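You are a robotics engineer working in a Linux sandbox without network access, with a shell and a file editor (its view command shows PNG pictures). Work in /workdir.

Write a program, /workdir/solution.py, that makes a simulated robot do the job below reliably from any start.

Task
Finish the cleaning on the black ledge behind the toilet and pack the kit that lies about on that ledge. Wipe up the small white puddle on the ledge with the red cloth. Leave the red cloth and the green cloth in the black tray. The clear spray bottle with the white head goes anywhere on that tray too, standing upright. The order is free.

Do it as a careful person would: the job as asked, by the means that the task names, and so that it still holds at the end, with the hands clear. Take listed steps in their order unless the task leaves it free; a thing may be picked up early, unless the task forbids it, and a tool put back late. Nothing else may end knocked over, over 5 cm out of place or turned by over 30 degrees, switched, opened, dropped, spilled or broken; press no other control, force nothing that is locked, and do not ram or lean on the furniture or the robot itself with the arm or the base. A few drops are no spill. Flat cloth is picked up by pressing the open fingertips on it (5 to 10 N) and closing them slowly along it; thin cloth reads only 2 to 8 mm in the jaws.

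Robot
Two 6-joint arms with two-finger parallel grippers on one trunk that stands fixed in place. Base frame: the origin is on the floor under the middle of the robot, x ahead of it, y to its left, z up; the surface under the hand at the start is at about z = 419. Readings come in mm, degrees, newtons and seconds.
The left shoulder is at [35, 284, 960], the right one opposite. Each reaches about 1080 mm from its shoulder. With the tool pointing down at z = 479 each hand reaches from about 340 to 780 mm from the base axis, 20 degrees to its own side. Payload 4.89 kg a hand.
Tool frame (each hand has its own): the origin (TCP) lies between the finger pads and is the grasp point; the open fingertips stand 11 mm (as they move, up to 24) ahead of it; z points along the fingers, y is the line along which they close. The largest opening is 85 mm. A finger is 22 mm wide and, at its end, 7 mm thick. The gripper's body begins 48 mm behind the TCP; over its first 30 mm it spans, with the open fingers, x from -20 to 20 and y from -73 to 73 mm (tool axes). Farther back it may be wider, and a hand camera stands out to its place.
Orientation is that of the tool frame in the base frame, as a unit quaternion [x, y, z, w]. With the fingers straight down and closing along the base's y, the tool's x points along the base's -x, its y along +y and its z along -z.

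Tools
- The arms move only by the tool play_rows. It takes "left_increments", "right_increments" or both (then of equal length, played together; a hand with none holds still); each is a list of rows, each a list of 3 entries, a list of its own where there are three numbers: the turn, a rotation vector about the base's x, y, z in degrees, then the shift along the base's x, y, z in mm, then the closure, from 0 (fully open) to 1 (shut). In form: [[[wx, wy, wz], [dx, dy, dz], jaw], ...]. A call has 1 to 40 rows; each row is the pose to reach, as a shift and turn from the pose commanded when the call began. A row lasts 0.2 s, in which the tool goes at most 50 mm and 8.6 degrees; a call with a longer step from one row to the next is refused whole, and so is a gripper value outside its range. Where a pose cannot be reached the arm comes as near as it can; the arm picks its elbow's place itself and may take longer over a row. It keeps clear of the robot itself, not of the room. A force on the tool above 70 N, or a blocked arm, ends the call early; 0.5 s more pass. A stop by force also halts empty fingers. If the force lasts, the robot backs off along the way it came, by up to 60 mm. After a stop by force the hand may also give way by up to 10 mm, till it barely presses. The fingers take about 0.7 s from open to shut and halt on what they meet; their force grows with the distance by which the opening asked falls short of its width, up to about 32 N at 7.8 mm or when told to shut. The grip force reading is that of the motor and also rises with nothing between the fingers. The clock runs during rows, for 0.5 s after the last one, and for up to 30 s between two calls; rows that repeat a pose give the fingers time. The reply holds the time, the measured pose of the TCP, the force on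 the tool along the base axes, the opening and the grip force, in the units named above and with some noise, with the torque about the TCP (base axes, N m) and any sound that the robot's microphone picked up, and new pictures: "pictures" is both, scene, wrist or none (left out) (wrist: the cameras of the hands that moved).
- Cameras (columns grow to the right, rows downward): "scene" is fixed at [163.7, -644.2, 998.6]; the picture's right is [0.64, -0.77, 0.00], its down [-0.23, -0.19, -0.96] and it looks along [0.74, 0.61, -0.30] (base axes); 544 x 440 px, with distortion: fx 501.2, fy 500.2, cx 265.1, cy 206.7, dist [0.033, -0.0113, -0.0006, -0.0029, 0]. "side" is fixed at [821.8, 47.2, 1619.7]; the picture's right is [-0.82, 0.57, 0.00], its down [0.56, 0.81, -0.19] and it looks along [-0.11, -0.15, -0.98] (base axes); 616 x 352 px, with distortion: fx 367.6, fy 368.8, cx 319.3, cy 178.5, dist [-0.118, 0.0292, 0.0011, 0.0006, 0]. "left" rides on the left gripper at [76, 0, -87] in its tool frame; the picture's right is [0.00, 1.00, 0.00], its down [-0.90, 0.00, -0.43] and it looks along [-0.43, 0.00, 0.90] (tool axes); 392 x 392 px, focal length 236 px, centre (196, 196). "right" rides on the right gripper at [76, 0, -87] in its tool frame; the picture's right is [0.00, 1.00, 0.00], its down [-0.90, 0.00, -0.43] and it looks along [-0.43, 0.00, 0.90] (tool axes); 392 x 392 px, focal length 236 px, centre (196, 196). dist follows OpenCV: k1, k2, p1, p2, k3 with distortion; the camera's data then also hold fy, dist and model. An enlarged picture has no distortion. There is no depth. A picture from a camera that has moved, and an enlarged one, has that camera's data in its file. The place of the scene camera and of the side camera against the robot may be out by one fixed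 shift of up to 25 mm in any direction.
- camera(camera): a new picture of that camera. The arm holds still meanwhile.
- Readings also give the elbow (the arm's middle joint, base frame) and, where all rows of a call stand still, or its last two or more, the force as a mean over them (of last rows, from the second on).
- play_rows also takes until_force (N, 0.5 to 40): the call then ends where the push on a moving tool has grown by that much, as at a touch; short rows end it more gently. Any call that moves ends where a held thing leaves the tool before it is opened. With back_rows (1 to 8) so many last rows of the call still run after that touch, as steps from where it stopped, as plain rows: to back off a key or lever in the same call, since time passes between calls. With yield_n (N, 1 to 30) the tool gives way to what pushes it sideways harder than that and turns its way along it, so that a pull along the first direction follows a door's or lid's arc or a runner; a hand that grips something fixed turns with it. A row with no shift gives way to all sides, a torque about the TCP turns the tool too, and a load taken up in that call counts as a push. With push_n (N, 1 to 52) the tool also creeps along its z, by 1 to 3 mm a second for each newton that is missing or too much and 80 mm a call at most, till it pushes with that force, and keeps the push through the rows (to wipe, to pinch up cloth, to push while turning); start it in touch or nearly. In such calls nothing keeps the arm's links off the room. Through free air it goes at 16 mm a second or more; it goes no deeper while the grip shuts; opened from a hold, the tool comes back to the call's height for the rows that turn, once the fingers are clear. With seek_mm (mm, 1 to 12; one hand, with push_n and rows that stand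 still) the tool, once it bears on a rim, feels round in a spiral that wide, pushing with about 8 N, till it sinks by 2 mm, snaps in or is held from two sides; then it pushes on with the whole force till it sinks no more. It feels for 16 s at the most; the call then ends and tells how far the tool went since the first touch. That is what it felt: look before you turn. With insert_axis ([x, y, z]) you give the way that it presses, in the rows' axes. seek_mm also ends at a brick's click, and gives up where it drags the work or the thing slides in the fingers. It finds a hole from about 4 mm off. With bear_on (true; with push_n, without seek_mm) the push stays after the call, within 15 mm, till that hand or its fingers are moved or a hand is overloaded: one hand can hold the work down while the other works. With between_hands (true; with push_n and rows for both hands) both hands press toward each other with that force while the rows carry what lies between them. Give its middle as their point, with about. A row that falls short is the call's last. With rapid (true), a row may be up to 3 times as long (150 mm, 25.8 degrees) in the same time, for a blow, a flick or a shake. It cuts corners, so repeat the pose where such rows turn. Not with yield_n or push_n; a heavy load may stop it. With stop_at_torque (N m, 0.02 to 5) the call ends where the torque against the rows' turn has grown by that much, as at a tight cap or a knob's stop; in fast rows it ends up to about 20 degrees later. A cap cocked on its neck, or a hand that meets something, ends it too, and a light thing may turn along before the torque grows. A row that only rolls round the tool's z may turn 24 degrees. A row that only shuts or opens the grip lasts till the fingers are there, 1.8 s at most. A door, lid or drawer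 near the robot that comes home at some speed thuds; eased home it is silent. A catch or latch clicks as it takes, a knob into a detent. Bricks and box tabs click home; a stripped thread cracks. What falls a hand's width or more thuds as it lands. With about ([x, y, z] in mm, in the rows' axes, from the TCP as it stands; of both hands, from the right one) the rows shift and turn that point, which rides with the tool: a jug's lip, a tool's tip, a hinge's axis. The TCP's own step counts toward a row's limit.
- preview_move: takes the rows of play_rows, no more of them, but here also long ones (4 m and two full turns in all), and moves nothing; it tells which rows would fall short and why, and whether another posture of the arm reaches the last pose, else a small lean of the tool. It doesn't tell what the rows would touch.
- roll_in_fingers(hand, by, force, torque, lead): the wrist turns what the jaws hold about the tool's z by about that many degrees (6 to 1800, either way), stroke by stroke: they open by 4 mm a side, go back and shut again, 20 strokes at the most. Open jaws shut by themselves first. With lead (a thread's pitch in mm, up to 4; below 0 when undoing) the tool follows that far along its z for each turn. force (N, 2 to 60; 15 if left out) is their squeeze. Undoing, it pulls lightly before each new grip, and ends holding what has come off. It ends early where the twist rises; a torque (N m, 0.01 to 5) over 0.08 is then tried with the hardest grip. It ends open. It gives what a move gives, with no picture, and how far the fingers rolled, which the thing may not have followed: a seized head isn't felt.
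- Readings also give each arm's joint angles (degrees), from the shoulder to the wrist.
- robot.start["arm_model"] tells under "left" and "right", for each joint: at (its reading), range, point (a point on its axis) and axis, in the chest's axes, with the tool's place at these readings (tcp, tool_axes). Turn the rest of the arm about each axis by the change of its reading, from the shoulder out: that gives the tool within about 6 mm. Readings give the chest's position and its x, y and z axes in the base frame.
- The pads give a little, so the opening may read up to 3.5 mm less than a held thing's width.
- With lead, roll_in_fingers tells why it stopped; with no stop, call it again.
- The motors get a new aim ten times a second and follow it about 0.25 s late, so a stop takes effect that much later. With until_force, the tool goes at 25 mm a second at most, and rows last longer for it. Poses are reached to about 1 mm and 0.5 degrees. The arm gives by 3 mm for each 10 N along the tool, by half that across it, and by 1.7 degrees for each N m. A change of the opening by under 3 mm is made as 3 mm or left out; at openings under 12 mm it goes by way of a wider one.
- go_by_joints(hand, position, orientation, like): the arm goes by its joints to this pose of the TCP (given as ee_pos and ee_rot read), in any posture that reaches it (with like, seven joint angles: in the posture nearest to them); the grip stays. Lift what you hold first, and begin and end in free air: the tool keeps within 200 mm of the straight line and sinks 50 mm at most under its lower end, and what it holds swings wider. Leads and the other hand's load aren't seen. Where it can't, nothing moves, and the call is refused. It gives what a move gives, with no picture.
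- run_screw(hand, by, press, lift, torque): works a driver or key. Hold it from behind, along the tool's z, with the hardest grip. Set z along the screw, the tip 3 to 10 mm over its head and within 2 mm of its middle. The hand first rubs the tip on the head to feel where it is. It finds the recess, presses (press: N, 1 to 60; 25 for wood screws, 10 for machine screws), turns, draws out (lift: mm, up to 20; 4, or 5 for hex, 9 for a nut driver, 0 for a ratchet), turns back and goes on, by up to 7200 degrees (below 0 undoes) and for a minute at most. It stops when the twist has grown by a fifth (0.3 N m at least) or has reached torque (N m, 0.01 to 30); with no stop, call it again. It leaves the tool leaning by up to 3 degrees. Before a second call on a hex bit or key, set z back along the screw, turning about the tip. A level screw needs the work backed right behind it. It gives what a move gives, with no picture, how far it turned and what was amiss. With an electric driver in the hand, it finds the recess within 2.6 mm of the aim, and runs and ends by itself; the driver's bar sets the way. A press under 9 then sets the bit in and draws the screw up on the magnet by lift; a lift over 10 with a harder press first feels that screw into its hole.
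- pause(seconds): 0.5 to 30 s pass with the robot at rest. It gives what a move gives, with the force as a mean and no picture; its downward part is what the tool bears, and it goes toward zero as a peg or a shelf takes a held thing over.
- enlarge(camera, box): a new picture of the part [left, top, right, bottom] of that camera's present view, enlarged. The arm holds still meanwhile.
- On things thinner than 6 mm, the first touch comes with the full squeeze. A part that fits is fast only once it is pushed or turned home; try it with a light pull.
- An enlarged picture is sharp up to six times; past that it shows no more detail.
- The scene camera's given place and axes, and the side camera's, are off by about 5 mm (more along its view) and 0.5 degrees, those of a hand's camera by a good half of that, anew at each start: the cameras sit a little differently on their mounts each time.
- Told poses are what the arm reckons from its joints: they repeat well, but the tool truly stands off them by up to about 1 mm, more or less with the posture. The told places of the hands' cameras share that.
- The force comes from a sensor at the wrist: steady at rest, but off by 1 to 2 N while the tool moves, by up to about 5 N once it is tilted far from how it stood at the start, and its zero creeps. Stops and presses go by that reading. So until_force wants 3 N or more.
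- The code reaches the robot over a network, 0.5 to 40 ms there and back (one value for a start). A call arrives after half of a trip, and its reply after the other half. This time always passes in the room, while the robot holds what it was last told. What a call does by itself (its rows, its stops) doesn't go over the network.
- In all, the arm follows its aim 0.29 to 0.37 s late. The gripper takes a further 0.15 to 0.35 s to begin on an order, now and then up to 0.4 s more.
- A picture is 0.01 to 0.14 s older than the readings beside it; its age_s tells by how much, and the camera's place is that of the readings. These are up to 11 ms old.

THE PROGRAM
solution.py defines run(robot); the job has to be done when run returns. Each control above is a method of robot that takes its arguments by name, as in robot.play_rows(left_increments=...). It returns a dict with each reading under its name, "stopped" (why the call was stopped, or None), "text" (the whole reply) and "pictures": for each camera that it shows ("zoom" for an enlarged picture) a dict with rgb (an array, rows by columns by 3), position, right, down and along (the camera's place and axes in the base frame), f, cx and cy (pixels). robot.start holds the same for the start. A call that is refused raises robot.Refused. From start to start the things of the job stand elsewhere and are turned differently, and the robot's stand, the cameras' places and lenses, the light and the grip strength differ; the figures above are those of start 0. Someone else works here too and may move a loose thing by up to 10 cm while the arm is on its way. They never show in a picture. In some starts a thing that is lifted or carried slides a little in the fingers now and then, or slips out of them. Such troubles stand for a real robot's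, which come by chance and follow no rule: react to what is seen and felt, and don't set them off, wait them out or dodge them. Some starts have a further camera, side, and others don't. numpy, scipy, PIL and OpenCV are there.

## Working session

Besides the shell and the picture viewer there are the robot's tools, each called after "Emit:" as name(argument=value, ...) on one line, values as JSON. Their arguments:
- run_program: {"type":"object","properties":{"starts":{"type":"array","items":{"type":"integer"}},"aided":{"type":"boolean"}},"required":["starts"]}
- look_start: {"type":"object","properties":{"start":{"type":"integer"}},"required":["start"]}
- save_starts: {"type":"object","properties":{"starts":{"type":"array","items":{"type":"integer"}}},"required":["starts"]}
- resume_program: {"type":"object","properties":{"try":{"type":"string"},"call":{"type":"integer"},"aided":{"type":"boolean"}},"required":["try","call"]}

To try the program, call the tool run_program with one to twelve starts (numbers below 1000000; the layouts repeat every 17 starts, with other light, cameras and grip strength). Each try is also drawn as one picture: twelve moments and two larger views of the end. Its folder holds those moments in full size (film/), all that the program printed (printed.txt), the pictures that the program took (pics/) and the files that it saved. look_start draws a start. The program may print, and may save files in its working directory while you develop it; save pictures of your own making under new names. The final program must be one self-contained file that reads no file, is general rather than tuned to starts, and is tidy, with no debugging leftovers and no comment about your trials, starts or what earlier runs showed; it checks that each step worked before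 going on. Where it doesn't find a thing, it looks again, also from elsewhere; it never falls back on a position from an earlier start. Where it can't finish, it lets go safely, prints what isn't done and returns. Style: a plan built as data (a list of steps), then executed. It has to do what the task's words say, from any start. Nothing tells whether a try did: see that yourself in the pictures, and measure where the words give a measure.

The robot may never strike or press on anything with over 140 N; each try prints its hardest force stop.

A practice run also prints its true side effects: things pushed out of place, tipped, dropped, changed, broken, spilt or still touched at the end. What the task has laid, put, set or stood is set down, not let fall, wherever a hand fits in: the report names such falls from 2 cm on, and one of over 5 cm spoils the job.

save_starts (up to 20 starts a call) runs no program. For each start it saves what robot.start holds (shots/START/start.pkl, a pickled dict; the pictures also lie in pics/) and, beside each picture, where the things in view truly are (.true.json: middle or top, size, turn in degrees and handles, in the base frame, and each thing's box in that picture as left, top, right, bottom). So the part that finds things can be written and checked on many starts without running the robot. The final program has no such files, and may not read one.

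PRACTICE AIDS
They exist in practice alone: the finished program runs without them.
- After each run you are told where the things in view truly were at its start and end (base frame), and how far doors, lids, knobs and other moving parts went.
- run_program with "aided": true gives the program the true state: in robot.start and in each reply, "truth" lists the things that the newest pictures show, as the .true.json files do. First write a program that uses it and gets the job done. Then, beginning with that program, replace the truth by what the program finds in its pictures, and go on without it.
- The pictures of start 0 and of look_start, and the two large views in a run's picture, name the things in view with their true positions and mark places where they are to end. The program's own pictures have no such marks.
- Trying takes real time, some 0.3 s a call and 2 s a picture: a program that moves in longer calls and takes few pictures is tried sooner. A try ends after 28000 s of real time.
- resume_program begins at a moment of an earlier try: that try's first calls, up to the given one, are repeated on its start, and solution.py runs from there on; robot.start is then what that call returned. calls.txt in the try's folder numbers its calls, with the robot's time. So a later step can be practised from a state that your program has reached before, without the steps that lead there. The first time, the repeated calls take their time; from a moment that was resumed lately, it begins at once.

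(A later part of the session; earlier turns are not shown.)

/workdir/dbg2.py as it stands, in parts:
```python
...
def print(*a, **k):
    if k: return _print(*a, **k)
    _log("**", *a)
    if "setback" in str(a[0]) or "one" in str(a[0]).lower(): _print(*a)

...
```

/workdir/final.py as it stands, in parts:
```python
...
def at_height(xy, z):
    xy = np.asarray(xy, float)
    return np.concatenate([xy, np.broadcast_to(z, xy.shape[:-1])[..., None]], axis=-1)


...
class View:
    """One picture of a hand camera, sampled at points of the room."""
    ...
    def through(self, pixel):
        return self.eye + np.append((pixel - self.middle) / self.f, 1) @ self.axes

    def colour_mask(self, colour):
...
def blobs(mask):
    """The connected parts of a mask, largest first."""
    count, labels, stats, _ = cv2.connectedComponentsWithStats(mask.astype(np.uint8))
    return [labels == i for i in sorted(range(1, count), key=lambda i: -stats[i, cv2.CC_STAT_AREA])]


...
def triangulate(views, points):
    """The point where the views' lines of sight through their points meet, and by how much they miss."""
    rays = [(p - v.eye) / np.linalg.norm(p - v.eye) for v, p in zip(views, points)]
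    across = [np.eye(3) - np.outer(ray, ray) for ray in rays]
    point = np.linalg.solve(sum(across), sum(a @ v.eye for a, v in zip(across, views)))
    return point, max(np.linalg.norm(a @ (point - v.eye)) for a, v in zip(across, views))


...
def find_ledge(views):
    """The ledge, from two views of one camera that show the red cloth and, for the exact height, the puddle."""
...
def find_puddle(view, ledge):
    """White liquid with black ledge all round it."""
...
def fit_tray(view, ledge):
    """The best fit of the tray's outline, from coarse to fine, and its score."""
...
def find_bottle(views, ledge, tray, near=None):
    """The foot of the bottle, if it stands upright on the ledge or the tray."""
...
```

View /workdir/v/a.png

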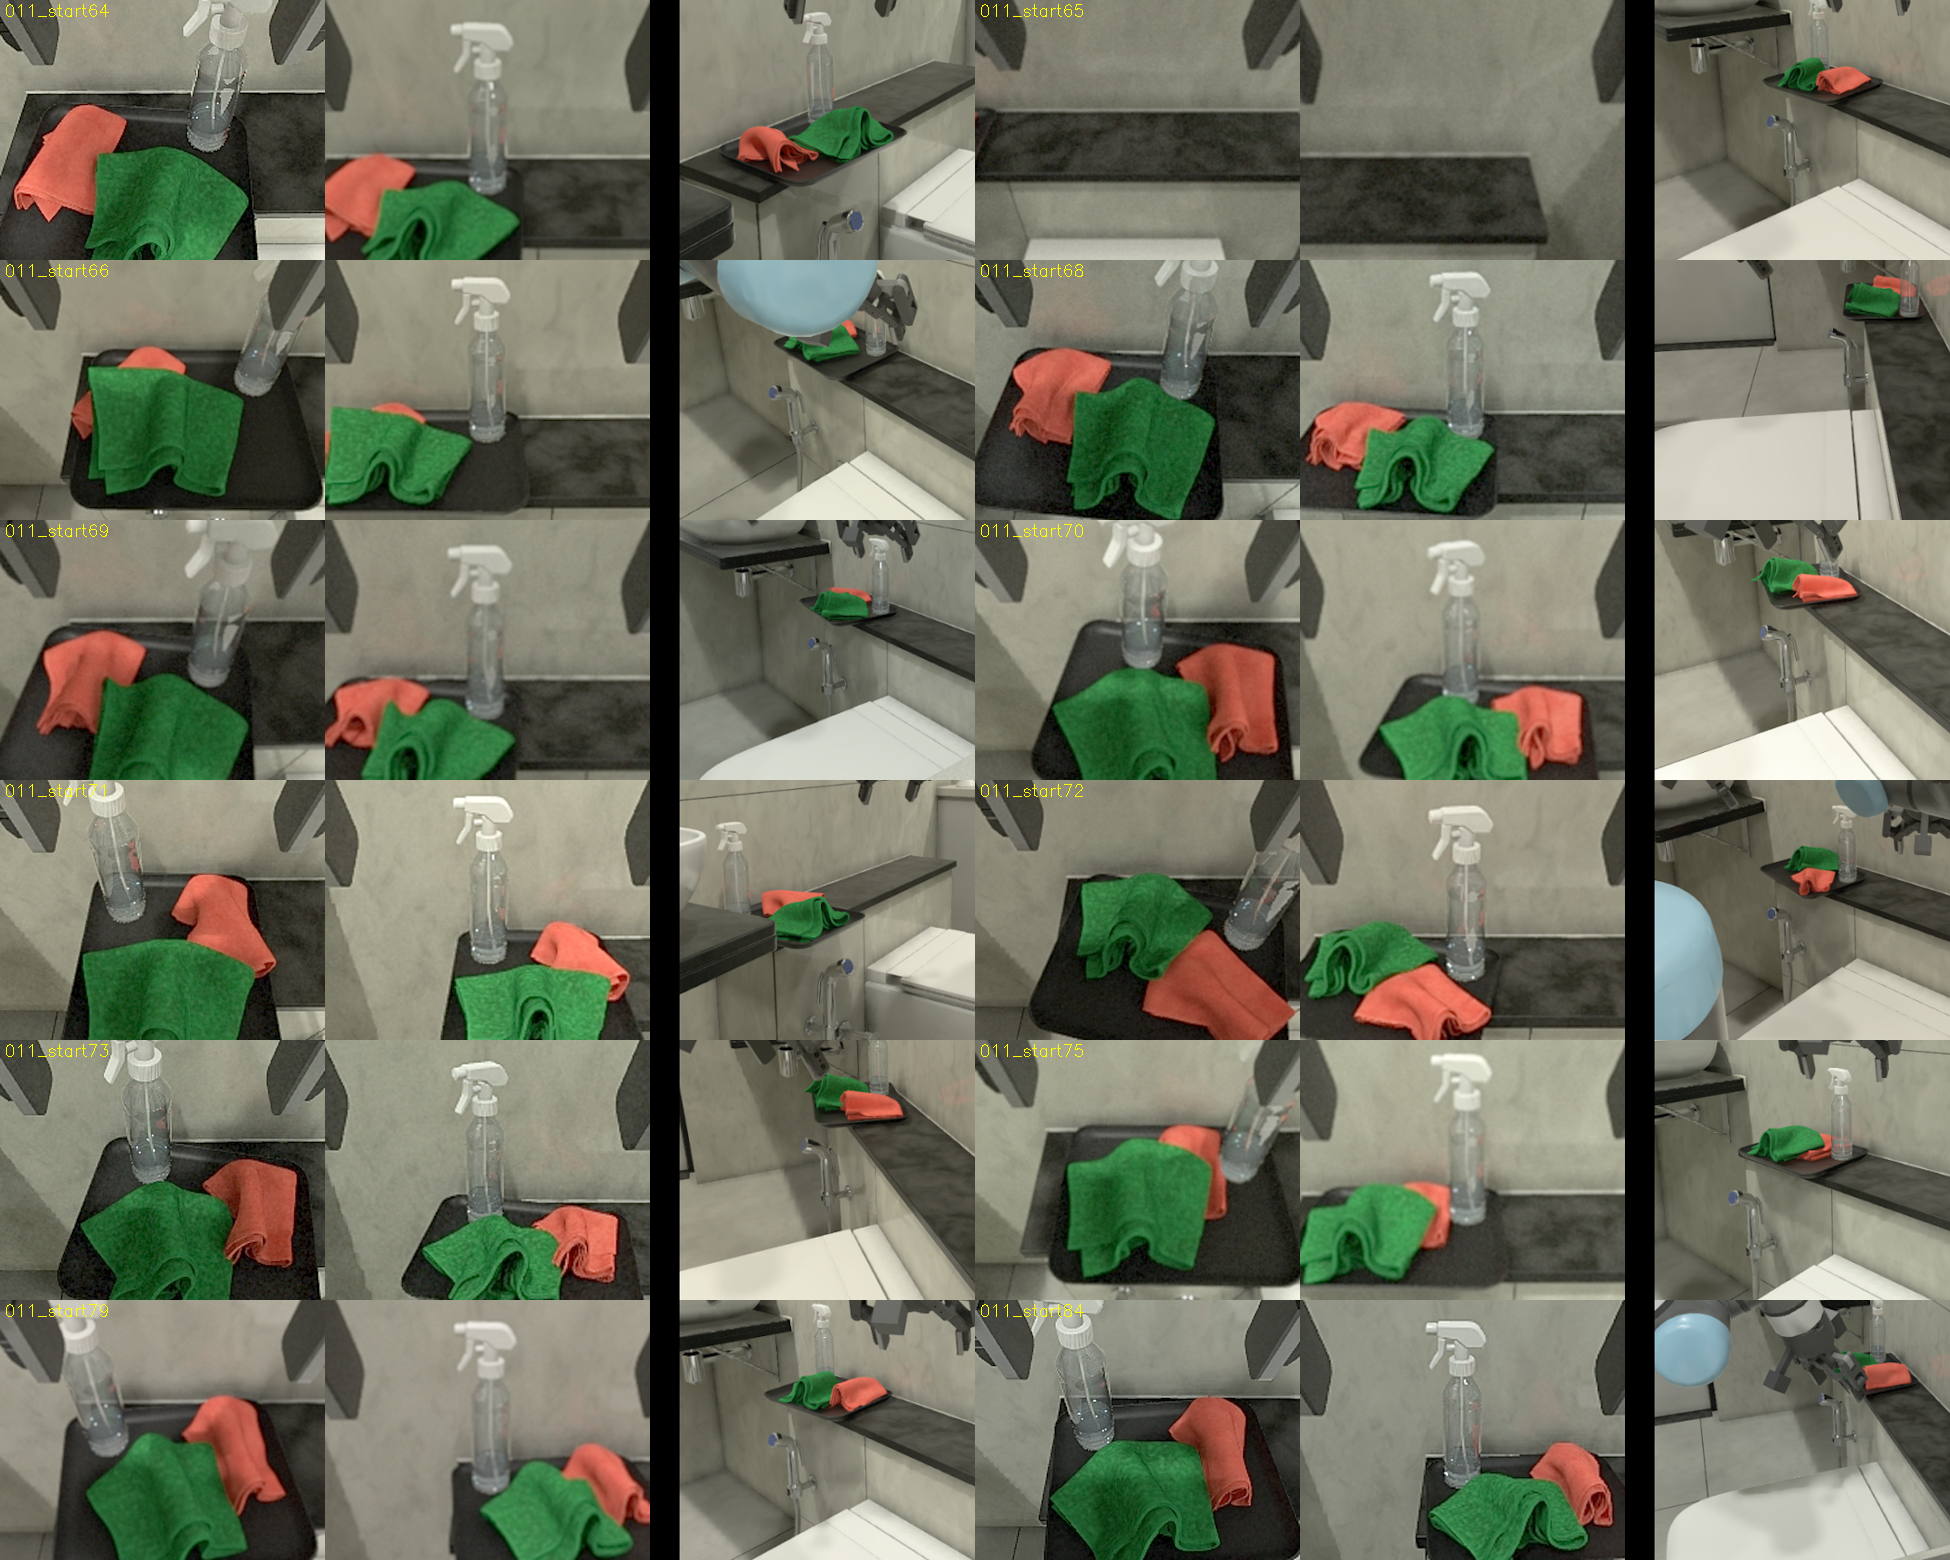

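```bash
cd /workdir && cat runs/011_start65/calls.txt | sed -n 85,200p | cut -c1-200; cat runs/011_start65/pics/094_left.json; cat m.py
```

```text
85 135.2 s camera
86 137.1 s play_rows
87 137.1 s camera
88 139.8 s play_rows
89 139.8 s camera
90 142.4 s play_rows
91 144.8 s play_rows
92 144.8 s camera
93 147.8 s play_rows
94 150.0 s play_rows
95 150.0 s camera
96 152.3 s play_rows
97 152.3 s camera
98 155.0 s play_rows
99 155.0 s camera
100 157.8 s play_rows
101 160.2 s play_rows
102 160.2 s camera
103 163.1 s play_rows
104 165.3 s play_rows
105 165.3 s camera
106 167.2 s play_rows
107 167.2 s camera
108 169.9 s play_rows
109 169.9 s camera
110 172.8 s play_rows
111 175.2 s play_rows
112 175.2 s camera
113 178.1 s play_rows
114 180.1 s play_rows
115 180.1 s camera
116 182.2 s play_rows
117 182.2 s camera
118 184.6 s play_rows
119 187.4 s play_rows
120 188.4 s play_rows
121 192.4 s play_rows
122 194.2 s play_rows
123 194.2 s camera
124 197.1 s play_rows
125 199.9 s play_rows
126 201.7 s play_rows
127 204.3 s play_rows
128 204.3 s camera
129 207.0 s play_rows
130 207.0 s camera
131 209.3 s play_rows
132 209.3 s camera
133 211.8 s play_rows
134 214.2 s play_rows
135 214.2 s camera
136 216.4 s play_rows
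137 216.4 s camera
138 218.0 s play_rows
139 220.3 s play_rows
140 225.5 s play_rows
141 227.3 s play_rows
142 229.4 s play_rows
143 234.2 s play_rows
144 234.2 s camera
145 236.9 s play_rows
146 238.7 s play_rows
147 240.6 s play_rows
148 242.2 s play_rows
149 243.8 s play_rows
150 246.8 s play_rows
151 249.4 s play_rows
152 249.4 s camera
153 251.2 s play_rows
154 251.2 s camera
155 252.4 s play_rows
156 252.4 s camera
157 254.1 s play_rows
158 255.3 s play_rows
159 255.3 s camera
160 256.7 s play_rows
161 256.7 s camera
162 258.6 s play_rows
163 258.6 s camera
164 259.8 s play_rows
165 259.8 s camera
166 261.4 s play_rows
167 263.2 s play_rows
168 263.2 s camera
169 265.2 s play_rows
170 267.0 s play_rows
171 267.0 s camera
172 269.1 s play_rows
173 269.1 s camera
174 271.3 s play_rows
175 271.4 s camera
176 274.4 s play_rows
177 275.4 s play_rows
178 275.4 s camera
179 277.5 s play_rows
180 277.6 s camera
181 279.6 s play_rows
182 281.4 s play_rows
183 281.4 s camera
184 283.6 s play_rows
185 283.6 s camera
186 285.6 s play_rows
187 285.6 s camera
188 288.5 s play_rows
189 290.3 s play_rows
190 290.3 s camera
191 292.4 s play_rows
192 292.4 s camera
193 294.4 s play_rows
194 296.4 s play_rows
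195 296.4 s camera
196 298.4 s play_rows
197 298.4 s camera
198 300.4 s play_rows
199 300.4 s camera
200 303.1 s play_rows
{"position": [706.7, 101.3, 743.1], "right": [0.5026, 0.8645, 0.0016], "down": [0.0687, -0.0418, 0.9968], "along": [0.8618, -0.5009, -0.0804], "f": 235.6, "cx": 196.0, "cy": 196.0, "age_s": 0.108}import sys,cv2,numpy as np,os
out=sys.argv[1]; cols=int(sys.argv[2]); S=int(sys.argv[3]); ims=[]
for f in sys.argv[4:]:
    im=cv2.imread(f); k=S/max(im.shape[:2]); im=cv2.resize(im,None,fx=k,fy=k,interpolation=cv2.INTER_AREA if k<1 else cv2.INTER_CUBIC)
    g=float(os.environ.get('G',1))
    if g!=1: im=(255*(im/255.)**g).astype(np.uint8)
    cv2.putText(im,os.path.basename(f)[:-4],(4,14),0,0.45,(0,255,255),1); ims.append(im)
H=max(i.shape[0] for i in ims)
cs=[]
for im in ims:
    c=np.zeros((H,S,3),np.uint8); c[:im.shape[0],:im.shape[1]]=im[:H,:S]; cs.append(c)
while len(cs)%cols: cs.append(cs[0]*0)
cv2.imwrite(out,np.vstack([np.hstack(cs[i:i+cols]) for i in range(0,len(cs),cols)]))
```

```bash
cd /workdir && cat runs/011_start75/printed.txt; cat runs/011_start75/calls.txt | cut -c1-220 | sed -n 1,110p
```

```text
find the ledge and the kit
wipe up the puddle with the red cloth
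lay the red cloth in the tray
  setback: the red cloth did not end up within the tray
lay the red cloth in the tray
stand the spray bottle on the tray
lay the green cloth in the tray
All done.
1 2.7 s play_rows
2 5.1 s play_rows
3 6.1 s play_rows
4 6.1 s camera
5 7.8 s play_rows
6 7.8 s camera
7 10.1 s play_rows
8 10.1 s camera
9 12.7 s play_rows
10 15.6 s play_rows
11 15.6 s camera
12 17.4 s play_rows
13 17.4 s camera
14 19.6 s play_rows
15 19.6 s camera
16 22.1 s play_rows
17 22.1 s camera
18 24.1 s play_rows
19 24.1 s camera
20 25.2 s play_rows
21 25.2 s camera
22 27.0 s play_rows
23 27.0 s camera
24 30.1 s play_rows
25 30.1 s camera
26 31.8 s play_rows
27 33.9 s play_rows
28 38.9 s play_rows
29 40.6 s play_rows
30 42.0 s play_rows
31 43.5 s play_rows
32 44.9 s play_rows
33 52.7 s play_rows
34 54.5 s play_rows
35 56.2 s play_rows
36 58.5 s play_rows
37 58.5 s camera
38 59.9 s play_rows
39 59.9 s camera
40 64.5 s play_rows
41 66.6 s play_rows
42 68.2 s play_rows
43 70.2 s play_rows
44 72.2 s play_rows
45 73.8 s play_rows
46 75.3 s play_rows
47 76.9 s play_rows
48 76.9 s camera
49 79.6 s play_rows
50 82.7 s play_rows
51 82.7 s camera
52 84.3 s play_rows
53 86.6 s play_rows
54 92.8 s play_rows
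55 94.2 s play_rows
56 97.8 s play_rows
57 99.8 s play_rows
58 99.8 s camera
59 102.1 s play_rows
60 104.0 s play_rows
61 105.8 s play_rows
62 107.4 s play_rows
63 109.0 s play_rows
64 110.9 s play_rows
65 110.9 s camera
66 113.4 s play_rows
67 114.8 s play_rows
68 114.8 s camera
69 117.4 s play_rows
70 117.4 s camera
71 119.5 s play_rows
72 121.7 s play_rows
73 121.7 s camera
74 124.5 s play_rows
75 126.8 s play_rows
76 126.8 s camera
77 128.8 s play_rows
78 128.8 s camera
79 131.5 s play_rows
80 131.5 s camera
81 133.1 s play_rows
82 135.3 s play_rows
83 139.8 s play_rows
84 141.2 s play_rows
85 143.1 s play_rows
86 144.9 s play_rows
87 146.2 s play_rows
88 146.2 s camera
89 148.2 s play_rows
90 150.1 s play_rows
91 152.7 s play_rows
92 154.3 s play_rows
93 156.4 s play_rows
94 158.0 s play_rows
95 158.0 s camera
96 161.3 s play_rows
97 163.3 s play_rows
98 163.3 s camera
99 166.5 s play_rows
100 168.9 s play_rows
101 168.9 s camera
102 170.0 s play_rows
103 170.0 s camera
104 172.8 s play_rows
105 175.2 s play_rows
106 175.2 s camera
107 178.7 s play_rows
108 178.7 s camera
109 181.8 s play_rows
110 181.8 s camera
```

```bash
cd /workdir && P=runs/011_start65/pics; python3 m.py v/a.png 5 392 $P/094_left.png $P/096_left.png $P/098_left.png $P/106_left.png $P/108_left.png $P/129_left.png $P/131_left.png $P/134_left.png $P/141_left.png $P/143_left.png $P/183_left.png $P/185_left.png $P/187_left.png $P/191_left.png $P/193_left.png; P=runs/011_start75/pics; ls $P/*.png | head -50; python3 m.py v/b.png 5 392 $(ls $P/*.png | sed -n 5,29p)
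```

```text
runs/011_start75/pics/000_left.png
runs/011_start75/pics/000_right.png
runs/011_start75/pics/000_scene.png
runs/011_start75/pics/000_side.png
runs/011_start75/pics/005_right.png
runs/011_start75/pics/007_right.png
runs/011_start75/pics/010_left.png
runs/011_start75/pics/014_right.png
runs/011_start75/pics/016_right.png
runs/011_start75/pics/018_right.png
runs/011_start75/pics/021_right.png
runs/011_start75/pics/023_right.png
runs/011_start75/pics/025_right.png
runs/011_start75/pics/027_right.png
runs/011_start75/pics/030_right.png
runs/011_start75/pics/046_left.png
runs/011_start75/pics/048_left.png
runs/011_start75/pics/060_right.png
runs/011_start75/pics/064_left.png
runs/011_start75/pics/073_right.png
runs/011_start75/pics/081_left.png
runs/011_start75/pics/085_left.png
runs/011_start75/pics/087_left.png
runs/011_start75/pics/091_right.png
runs/011_start75/pics/095_left.png
runs/011_start75/pics/097_left.png
runs/011_start75/pics/099_left.png
runs/011_start75/pics/109_right.png
runs/011_start75/pics/117_left.png
runs/011_start75/pics/121_right.png
runs/011_start75/pics/124_left.png
runs/011_start75/pics/127_left.png
runs/011_start75/pics/130_right.png
runs/011_start75/pics/132_right.png
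runs/011_start75/pics/135_right.png
runs/011_start75/pics/137_right.png
runs/011_start75/pics/145_left.png
runs/011_start75/pics/152_left.png
runs/011_start75/pics/156_right.png
runs/011_start75/pics/159_left.png
runs/011_start75/pics/161_left.png
runs/011_start75/pics/165_right.png
runs/011_start75/pics/167_right.png
runs/011_start75/pics/169_right.png
runs/011_start75/pics/177_left.png
runs/011_start75/pics/186_left.png
runs/011_start75/pics/190_right.png
runs/011_start75/pics/193_left.png
runs/011_start75/pics/196_left.png
runs/011_start75/pics/199_right.png
```

View /workdir/v/a.png

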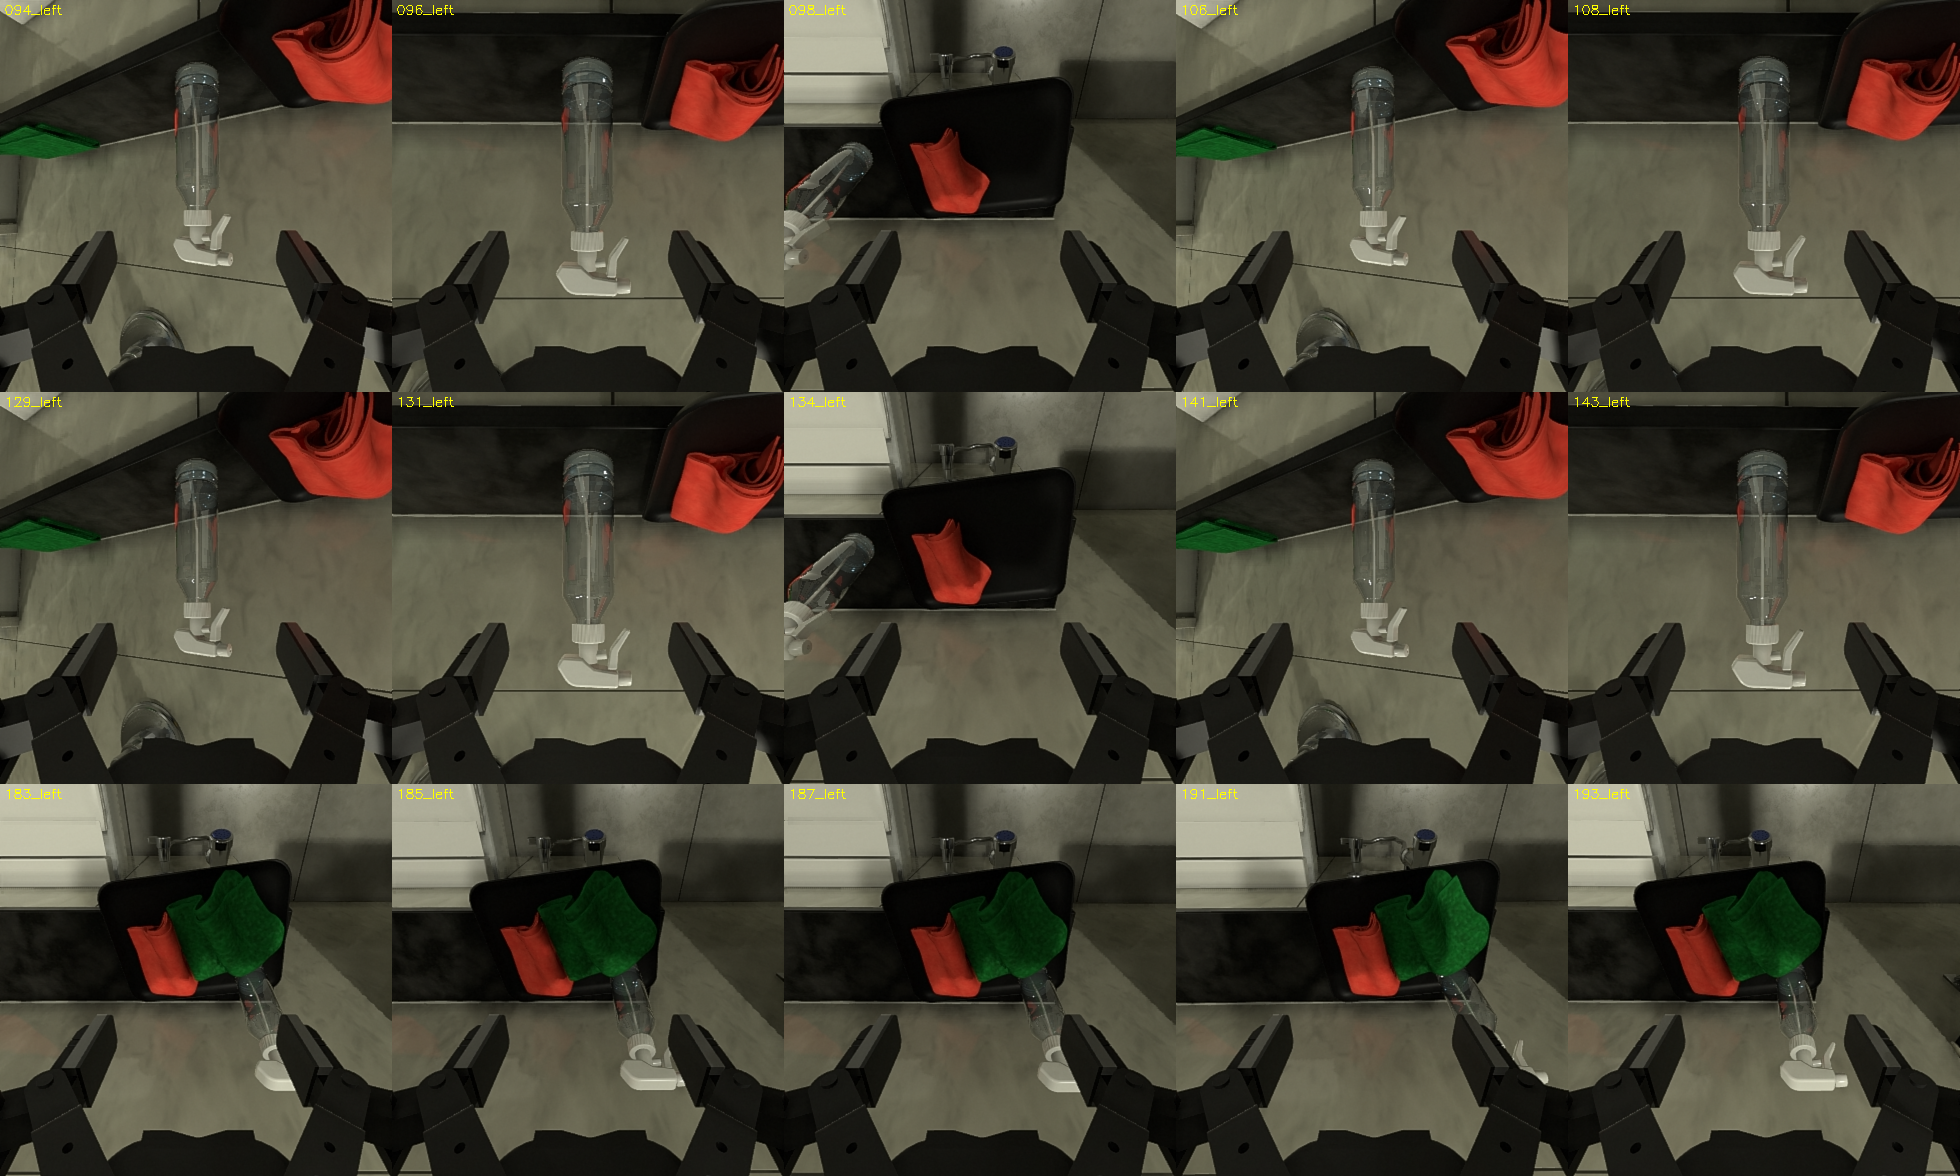

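View /workdir/v/b.png

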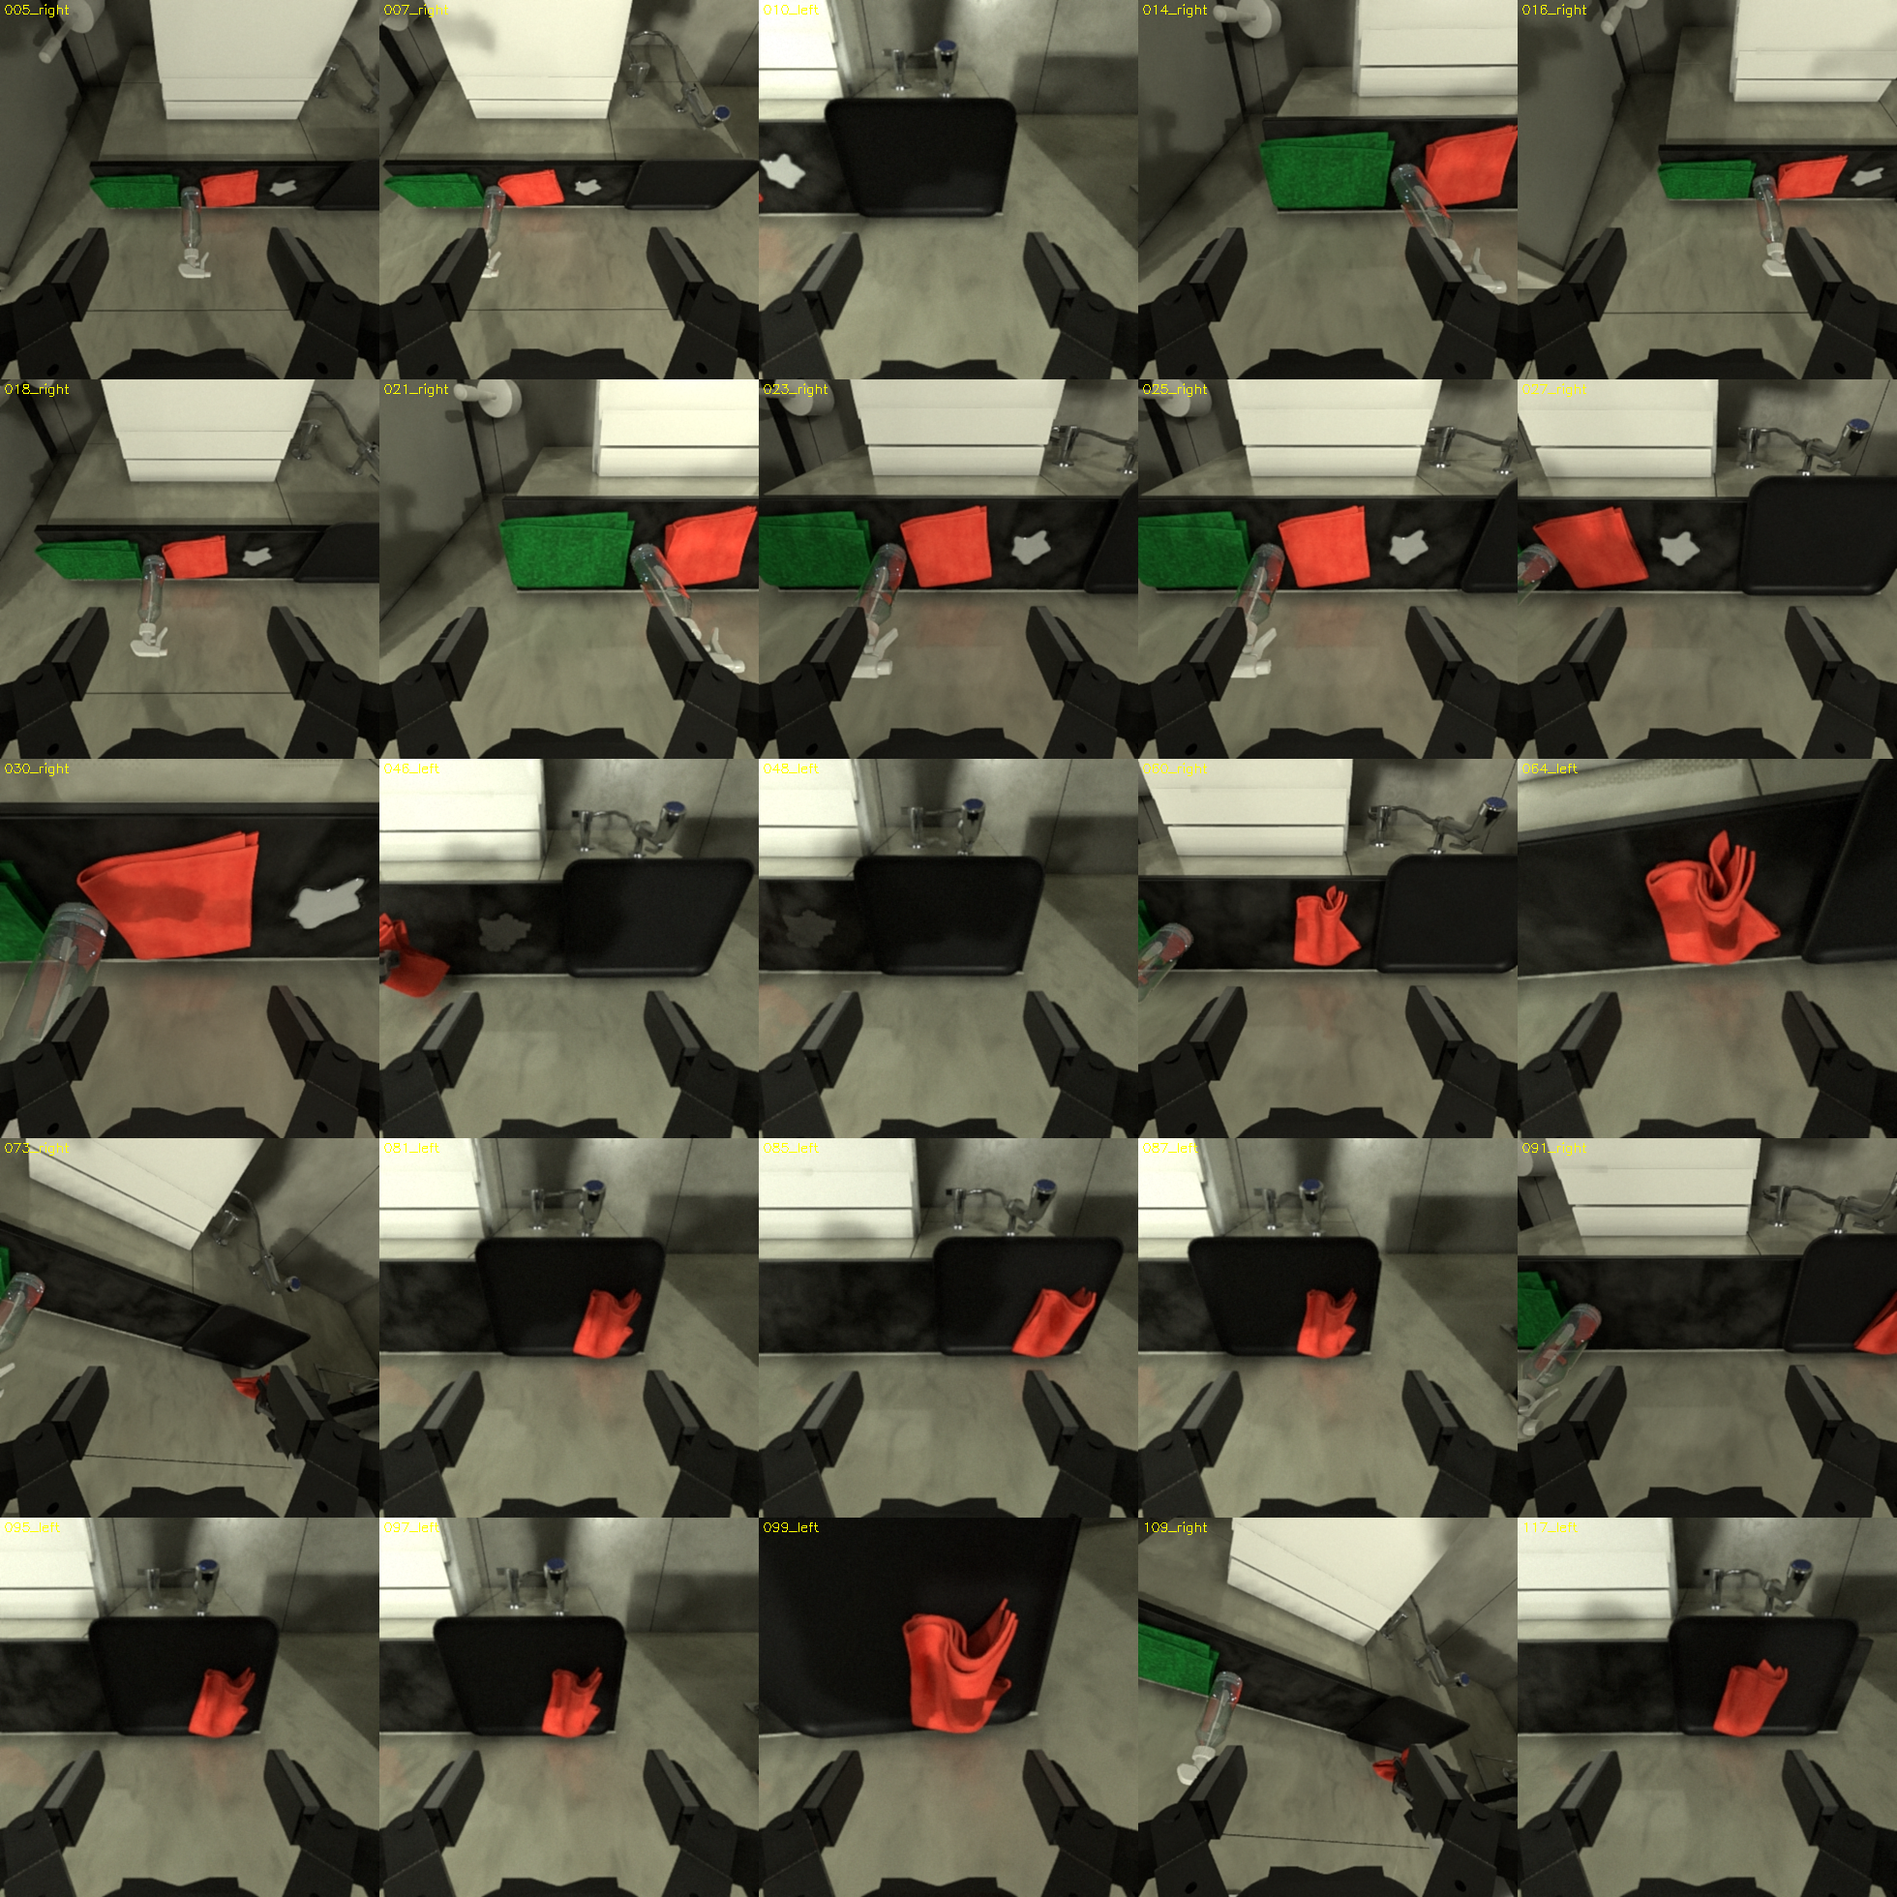

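```bash
cd /workdir && cat > rp.py <<'EOF'
import json,cv2,numpy as np,glob,os,importlib.util,sys
def mod(path='final.py'):
    spec=importlib.util.spec_from_file_location('S',path); S=importlib.util.module_from_spec(spec); sys.modules['S']=S; spec.loader.exec_module(S); return S
def pic(f):
    d=json.load(open(f[:-4]+'.json')); d['rgb']=cv2.imread(f)[...,::-1].copy(); return d
def hand_pics(run):
    return [f for f in sorted(glob.glob(f'runs/{run}/pics/*.png')) if not os.path.basename(f).startswith('000') and ('left' in f or 'right' in f)]
def setup(S,run):
    fs=hand_pics(run); vs=[S.View(pic(f)) for f in fs[:2]]
    ledge=S.find_ledge(vs); return fs,ledge
EOF
cat > t12.py <<'EOF'
from rp import *
S=mod(); np.set_printoptions(precision=1,suppress=True)
run='011_start65'
fs,ledge=setup(S,run); print(ledge)
tray,sc=S.fit_tray(S.View(pic(f'runs/{run}/pics/098_left.png')),ledge); print(tray,sc)
for f in fs:
    n=int(os.path.basename(f)[:3])
    v=S.View(pic(f))
    if v.axes[2][2]>-0.7 and n<260:
        b=S.find_bottle([v],ledge,tray)
        print(os.path.basename(f),v.eye,v.axes[2],b)
EOF
python3 t12.py; cat t11.py | head -60
```

```text
Ledge(top=np.float64(595.8794730883399), wall=np.float64(1032.092032215938), right=np.float64(-493.7046336543732))
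Tray(centre=array([924.6, 162.8]), yaw=np.float64(97.55)) 27.004276
004_right.png [ 450.4 -339.9  906.6] [ 0.8  0.  -0.6] [ 955.4 -284.4  595.9]
007_right.png [ 450.6 -159.6  906. ] [ 0.8  0.  -0.6] [ 958.8 -281.7  595.9]
015_right.png [ 553.4 -402.9  903. ] [ 0.8 -0.  -0.6] [ 958.7 -286.2  595.9]
028_right.png [ 805.  -181.8  747.9] [ 0.8 -0.  -0.6] None
052_left.png [586.2 463.5 906.6] [ 0.7 -0.4 -0.6] [ 953.9 -262.9  595.9]
072_right.png [ 552.7 -285.9  902.9] [ 0.8 -0.  -0.6] [ 961.2 -282.8  595.9]
074_right.png [ 747.  -164.6  742.4] [ 0.9 -0.5 -0.1] [ 965.8 -281.3  595.9]
077_right.png [ 757.8 -281.1  722.1] [ 1.   0.  -0.1] [ 964.9 -283.4  595.9]
090_right.png [552.3 -20.1 902. ] [ 0.8  0.  -0.6] [912.1 -18.1 595.9]
094_left.png [706.7 101.3 743.1] [ 0.9 -0.5 -0.1] [918.6 -20.3 595.9]
096_left.png [710.1 -19.8 723.8] [ 1.  -0.  -0.1] [938.1 -20.5 595.9]
102_right.png [552.4 -19.7 902.4] [ 0.8 -0.  -0.6] [912.5 -17.8 595.9]
106_left.png [702.1 103.5 743.9] [ 0.9 -0.5 -0.1] [918.6 -20.2 595.9]
108_left.png [709.5 -19.9 723.4] [ 1.  -0.  -0.1] [937.3 -19.7 595.9]
114_right.png [553.3 -18.7 901.9] [ 0.8 -0.  -0.6] [913.3 -18.  595.9]
118_left.png [702.8 103.9 742.6] [ 0.9 -0.5 -0.1] [918.3 -20.  595.9]
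120_left.png [710.3 -20.5 723.9] [ 1.  -0.  -0.1] [938.5 -21.  595.9]
126_right.png [552.8 -20.8 902.3] [ 0.8  0.  -0.6] [912.4 -17.4 595.9]
129_left.png [701.7 104.9 743.1] [ 0.9 -0.5 -0.1] [918.8 -19.8 595.9]
131_left.png [710.  -20.2 724.1] [ 1.  -0.  -0.1] [938.4 -20.3 595.9]
137_right.png [552.9 -19.1 901.1] [ 0.8 -0.  -0.6] [911.9 -17.5 595.9]
141_left.png [701.5 104.6 744.6] [ 0.9 -0.5 -0.1] [918.5 -19.6 595.9]
143_left.png [709.7 -19.5 722.4] [ 1.   0.  -0.1] [921.1 -20.5 595.9]
150_right.png [ 586.7 -170.2  906.1] [ 0.7  0.4 -0.6] None
158_left.png [552.1 250.2 903. ] [ 0.8  0.  -0.6] [963.6 249.2 599.9]
166_right.png [ 818.9 -406.1  755.9] [ 0.8 -0.  -0.6] None
174_left.png [586.2 486.1 907.5] [ 0.7 -0.4 -0.6] [965.5 252.8 599.9]
195_left.png [552.7 249.8 902.2] [ 0.8 -0.  -0.6] None
197_left.png [552.  209.4 903.2] [ 0.8  0.  -0.6] None
200_left.png [552.5   4.6 902.7] [ 0.8  0.  -0.6] None
203_right.png [ 553.1 -199.   902. ] [ 0.8 -0.  -0.6] None
206_right.png [ 552.8 -403.4  902.1] [ 0.8 -0.  -0.6] None
211_right.png [ 552.8 -403.4  902.3] [ 0.8 -0.  -0.6] None
213_right.png [ 552.6 -199.   901.2] [ 0.8  0.  -0.6] None
216_left.png [552.7   5.6 902.9] [ 0.8 -0.  -0.6] None
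219_left.png [552.3 209.8 903.4] [ 0.8 -0.  -0.6] None
224_right.png [ 552.4 -402.5  902.7] [ 0.8 -0.  -0.6] None
226_right.png [ 553.  -199.3  901.9] [ 0.8  0.  -0.6] None
229_left.png [552.9   5.  903.6] [ 0.8 -0.  -0.6] None
231_left.png [552.6 210.5 902.6] [ 0.8 -0.  -0.6] None
237_right.png [ 552.6 -403.   902.2] [ 0.8 -0.  -0.6] None
239_right.png [ 553.  -198.5  901.6] [ 0.8 -0.  -0.6] None
242_left.png [552.6   4.4 902.6] [ 0.8  0.  -0.6] None
244_left.png [551.9 210.4 903. ] [ 0.8 -0.  -0.6] None
250_right.png [ 552.6 -403.8  902.2] [ 0.8 -0.  -0.6] None
252_right.png [ 553.3 -198.5  901.7] [ 0.8 -0.  -0.6] None
255_left.png [552.7   4.6 903.3] [ 0.8 -0.  -0.6] None
257_left.png [552.5 208.9 903.5] [ 0.8  0.  -0.6] [962.5 246.6 599.9]
# refit the tray in all logged pictures
import glob,pickle,re,sys,time
exec(''.join(open(f'src/{n}.py').read() for n in('a_head','b_vision')))
np.set_printoptions(precision=0,suppress=True)
for r in sorted(sum([glob.glob(f'runs/{a}*') for a in sys.argv[1:]],[])):
    L=Ledge(*map(float,re.search(r'Ledge\((.*)\)',open(r+'/log.txt').read())[1].split())); out=[]; T=None
    for f in sorted(glob.glob(r+'/p*_tray.pkl'))[:9]:
        v=View(pickle.load(open(f,'rb'))[0]); t,s=fit_tray(v,L); T=T or t
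        st=tray_scores(v,L,grid(*T.centre[:,None]+[-8,0,8],[T.yaw]),4).max()
        out.append(f"{'G' if 'check' in f else 'o'}{np.linalg.norm(t.centre-T.centre):.0f}:{s:.0f}"+(f'/{st:.0f}' if 'check' in f else ''))
    print(r,' '.join(out))
```

```bash
cd /workdir && ls; ls shots | head -30; cat > t13.py <<'EOF'
from rp import *
S=mod(); np.set_printoptions(precision=1,suppress=True)
for run in sorted(os.listdir('runs')):
    if run[:3]<'008': continue
    try:
        fs=hand_pics(run); views=[S.View(pic(f)) for f in fs[:2]]
    except Exception as e: print(run,e); continue
    ledge=S.find_ledge(views)
    parts=[S.blobs(v.colour_mask('red')) for v in views]
    sights=[v.through(np.argwhere(p[0]).mean(axis=0)[::-1]) for v,p in zip(views,parts)]
    cloth,miss=S.triangulate(views,sights)
    pud=[S.find_puddle(v,ledge) for v in views]
    s=''
    if all(pud): 
        p,m=S.triangulate(views,[S.at_height(q.centre,ledge.top) for q in pud]); s=f'{p} {m:.1f} areas {pud[0].area:.0f} {pud[1].area:.0f}'
    print(run,f'{ledge.top:.1f} {ledge.wall:.1f} {ledge.right:.1f}',cloth,f'{miss:.1f}',s,views[0].f)
EOF
python3 t13.py
```

```text
build.sh
dbg.py
dbg2.py
dev.py
e1.py
e2.py
e3.py
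e4.py
e5.py
ends.py
expo.py
fake.py
final.py
fuzz.py
geo.py
inj.py
kin.py
lint.py
m.py
mont.py
pics
reach.py
rp.py
runs
shots
solution.py
src
src_009
start0
summ.py
t1.py
t10.py
t11.py
t12.py
t2.py
t3.py
t4.py
t5.py
t6.py
t7.py
t8.py
t9.py
tv.py
v
0
1
10
11
12
13
14
15
16
2
3
4
5
6
7
8
9
008_start34 585.6 945.5 -551.5 [ 852.5 -240.5  593.4] 0.6 [ 860.8 -109.6  585.4] 0.6 areas 2776 2936 235.6
008_start37 588.3 1038.9 -452.4 [ 948.9 -141.4  594.1] 0.6 [953.7 -11.5 588.4] 0.5 areas 2632 2678 235.6
008_start47 588.6 1044.9 -599.3 [ 949.9 -290.3  596.2] 0.1 [ 958.6 -159.6  588.5] 0.1 areas 2787 2868 235.6
008_start52 589.5 993.2 -547.3 [ 897.2 -236.3  596.9] 0.0 [ 905.8 -105.8  589.6] 0.2 areas 2815 2876 235.6
009_start36 588.4 884.8 -496.8 [ 794.8 -189.8  593.1] 0.6 [801.  -59.8 588.4] 0.4 areas 2795 2811 235.6
009_start38 588.8 990.9 -451.3 [ 897.9 -140.3  595.5] 0.0 [905.8  -9.7 588.8] 0.1 areas 2822 2892 235.6
009_start39 586.6 898.9 -498.2 [ 806.9 -189.2  591.6] 0.2 [812.3 -58.3 586.6] 0.2 areas 2738 2874 235.6
009_start40 589.2 1044.9 -450.8 [ 950.9 -139.8  595.2] 0.4 [958.3  -9.3 589.2] 0.3 areas 2833 2837 235.6
009_start41 583.1 998.2 -546.9 [ 908.2 -237.9  589.9] 0.8 [ 914.5 -107.   583. ] 0.8 areas 2920 3026 235.6
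009_start42 590.3 985.4 -548.1 [ 896.4 -239.1  595.5] 0.1 [ 901.1 -108.1  590.4] 0.0 areas 2870 2991 235.6
009_start43 588.2 943.2 -499.7 [ 850.2 -188.7  594.2] 0.1 [856.  -57.3 588.3] 0.3 areas 2686 2764 235.6
009_start44 589.4 993.1 -492.8 [ 901.1 -181.8  595.1] 0.1 [905.8 -51.4 589.2] 0.2 areas 2680 2725 235.6
009_start45 584.5 995.0 -452.6 [ 905.  -141.6  591.3] 0.4 [911.9 -11.2 584.6] 0.5 areas 2824 2969 235.6
009_start46 585.3 896.3 -500.7 [ 804.3 -191.7  591.2] 0.1 [810.4 -60.5 585.4] 0.2 areas 2782 2804 235.6
009_start48 585.3 1047.8 -506.6 [ 953.8 -195.6  592. ] 0.1 [961.4 -64.4 585. ] 0.2 areas 2740 2824 235.6
009_start50 584.4 1041.0 -403.0 [949. -92. 592.] 0.5 [958.3  38.6 584.2] 0.4 areas 2849 2900 235.6
010_start53 590.7 888.5 -497.7 [ 796.5 -190.7  597.1] 0.2 [803.3 -60.2 590.8] 0.2 areas 2702 2749 235.6
010_start54 590.6 1041.9 -455.5 [ 950.9 -144.5  596.7] 0.2 [958.3 -14.2 590.4] 0.2 areas 2885 2937 235.6
010_start55 589.5 993.3 -453.9 [ 898.3 -142.9  597. ] 0.3 [907.5 -11.7 589.4] 0.2 areas 2886 2946 235.6
010_start56 585.9 898.6 -499.6 [ 806.6 -190.6  592. ] 0.3 [813.4 -59.8 585.9] 0.1 areas 2725 2844 235.6
010_start57 591.1 1041.4 -450.6 [ 948.4 -139.6  597.5] 0.1 [956.1  -9.  591. ] 0.1 areas 2947 2956 235.6
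010_start58 590.0 994.1 -550.2 [ 900.1 -241.2  596.3] 0.3 [ 907.2 -110.1  590.3] 0.3 areas 2763 2821 235.6
010_start59 583.2 986.4 -546.2 [ 896.4 -239.2  589.2] 0.2 [ 903.  -109.1  583.2] 0.3 areas 2821 2926 235.6
010_start60 590.7 940.4 -498.1 [ 846.4 -187.1  596.2] 0.3 [852.5 -56.8 590.9] 0.2 areas 2683 2725 235.6
010_start61 588.3 988.9 -498.1 [ 897.9 -187.1  594.2] 0.3 [904.1 -56.5 588.2] 0.3 areas 2848 2915 235.6
010_start62 588.7 991.3 -452.4 [ 899.3 -143.4  595. ] 0.0 [907.5 -13.1 588.8] 0.0 areas 2936 3022 235.6
010_start63 587.6 894.6 -496.7 [ 804.6 -187.7  592.6] 0.2 [810.  -57.6 587.7] 0.0 areas 2917 2895 235.6
010_start67 591.6 1041.2 -403.0 [948.2 -92.  598.9] 0.3 [955.9  38.7 591.5] 0.3 areas 2666 2756 235.6
011_start64 590.2 1039.7 -601.9 [ 946.7 -294.9  596.5] 0.3 [ 955.  -164.1  590.4] 0.2 areas 2976 3034 235.6
011_start65 595.9 1032.1 -493.7 [ 945.1 -188.7  600.7] 0.2 [950.2 -59.7 595.9] 0.3 areas 2908 3089 235.6
011_start66 588.6 944.8 -552.4 [ 852.8 -243.4  595.1] 0.1 [ 859.6 -112.2  588.7] 0.1 areas 2716 2890 235.6
011_start68 584.7 942.1 -551.1 [ 848.1 -240.1  593.3] 0.7 [ 857.1 -108.8  584.6] 0.6 areas 2660 2719 235.6
011_start69 588.5 996.4 -550.9 [ 901.4 -241.9  595.2] 0.4 [ 909.5 -111.2  588.5] 0.5 areas 2755 2796 235.6
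011_start70 591.2 891.7 -500.8 [ 800.7 -191.8  596.4] 0.1 [806.4 -61.2 591.2] 0.4 areas 2790 2837 235.6
011_start71 587.2 1048.4 -446.1 [ 954.4 -135.1  592.6] 0.5 [960.1  -5.  587.4] 0.5 areas 2665 2715 235.6
011_start72 589.1 994.1 -453.6 [ 903.1 -142.6  596. ] 0.5 [909.6 -12.4 589.3] 0.5 areas 2669 2867 235.6
011_start73 591.5 896.5 -500.6 [ 801.5 -189.6  598.1] 0.0 [807.9 -58.4 591.5] 0.3 areas 2758 2794 235.6
011_start75 586.7 988.5 -552.9 [ 898.5 -243.9  593.7] 0.4 [ 905.  -113.2  586.9] 0.4 areas 2835 2994 235.6
011_start79 588.0 997.4 -457.4 [ 904.4 -144.4  594.6] 0.0 [912.2 -13.4 588. ] 0.1 areas 2798 2883 235.6
011_start84 589.7 1039.6 -404.4 [944.6 -93.4 597.5] 0.1 [954.1  37.6 589.7] 0.1 areas 2857 2820 235.6
```

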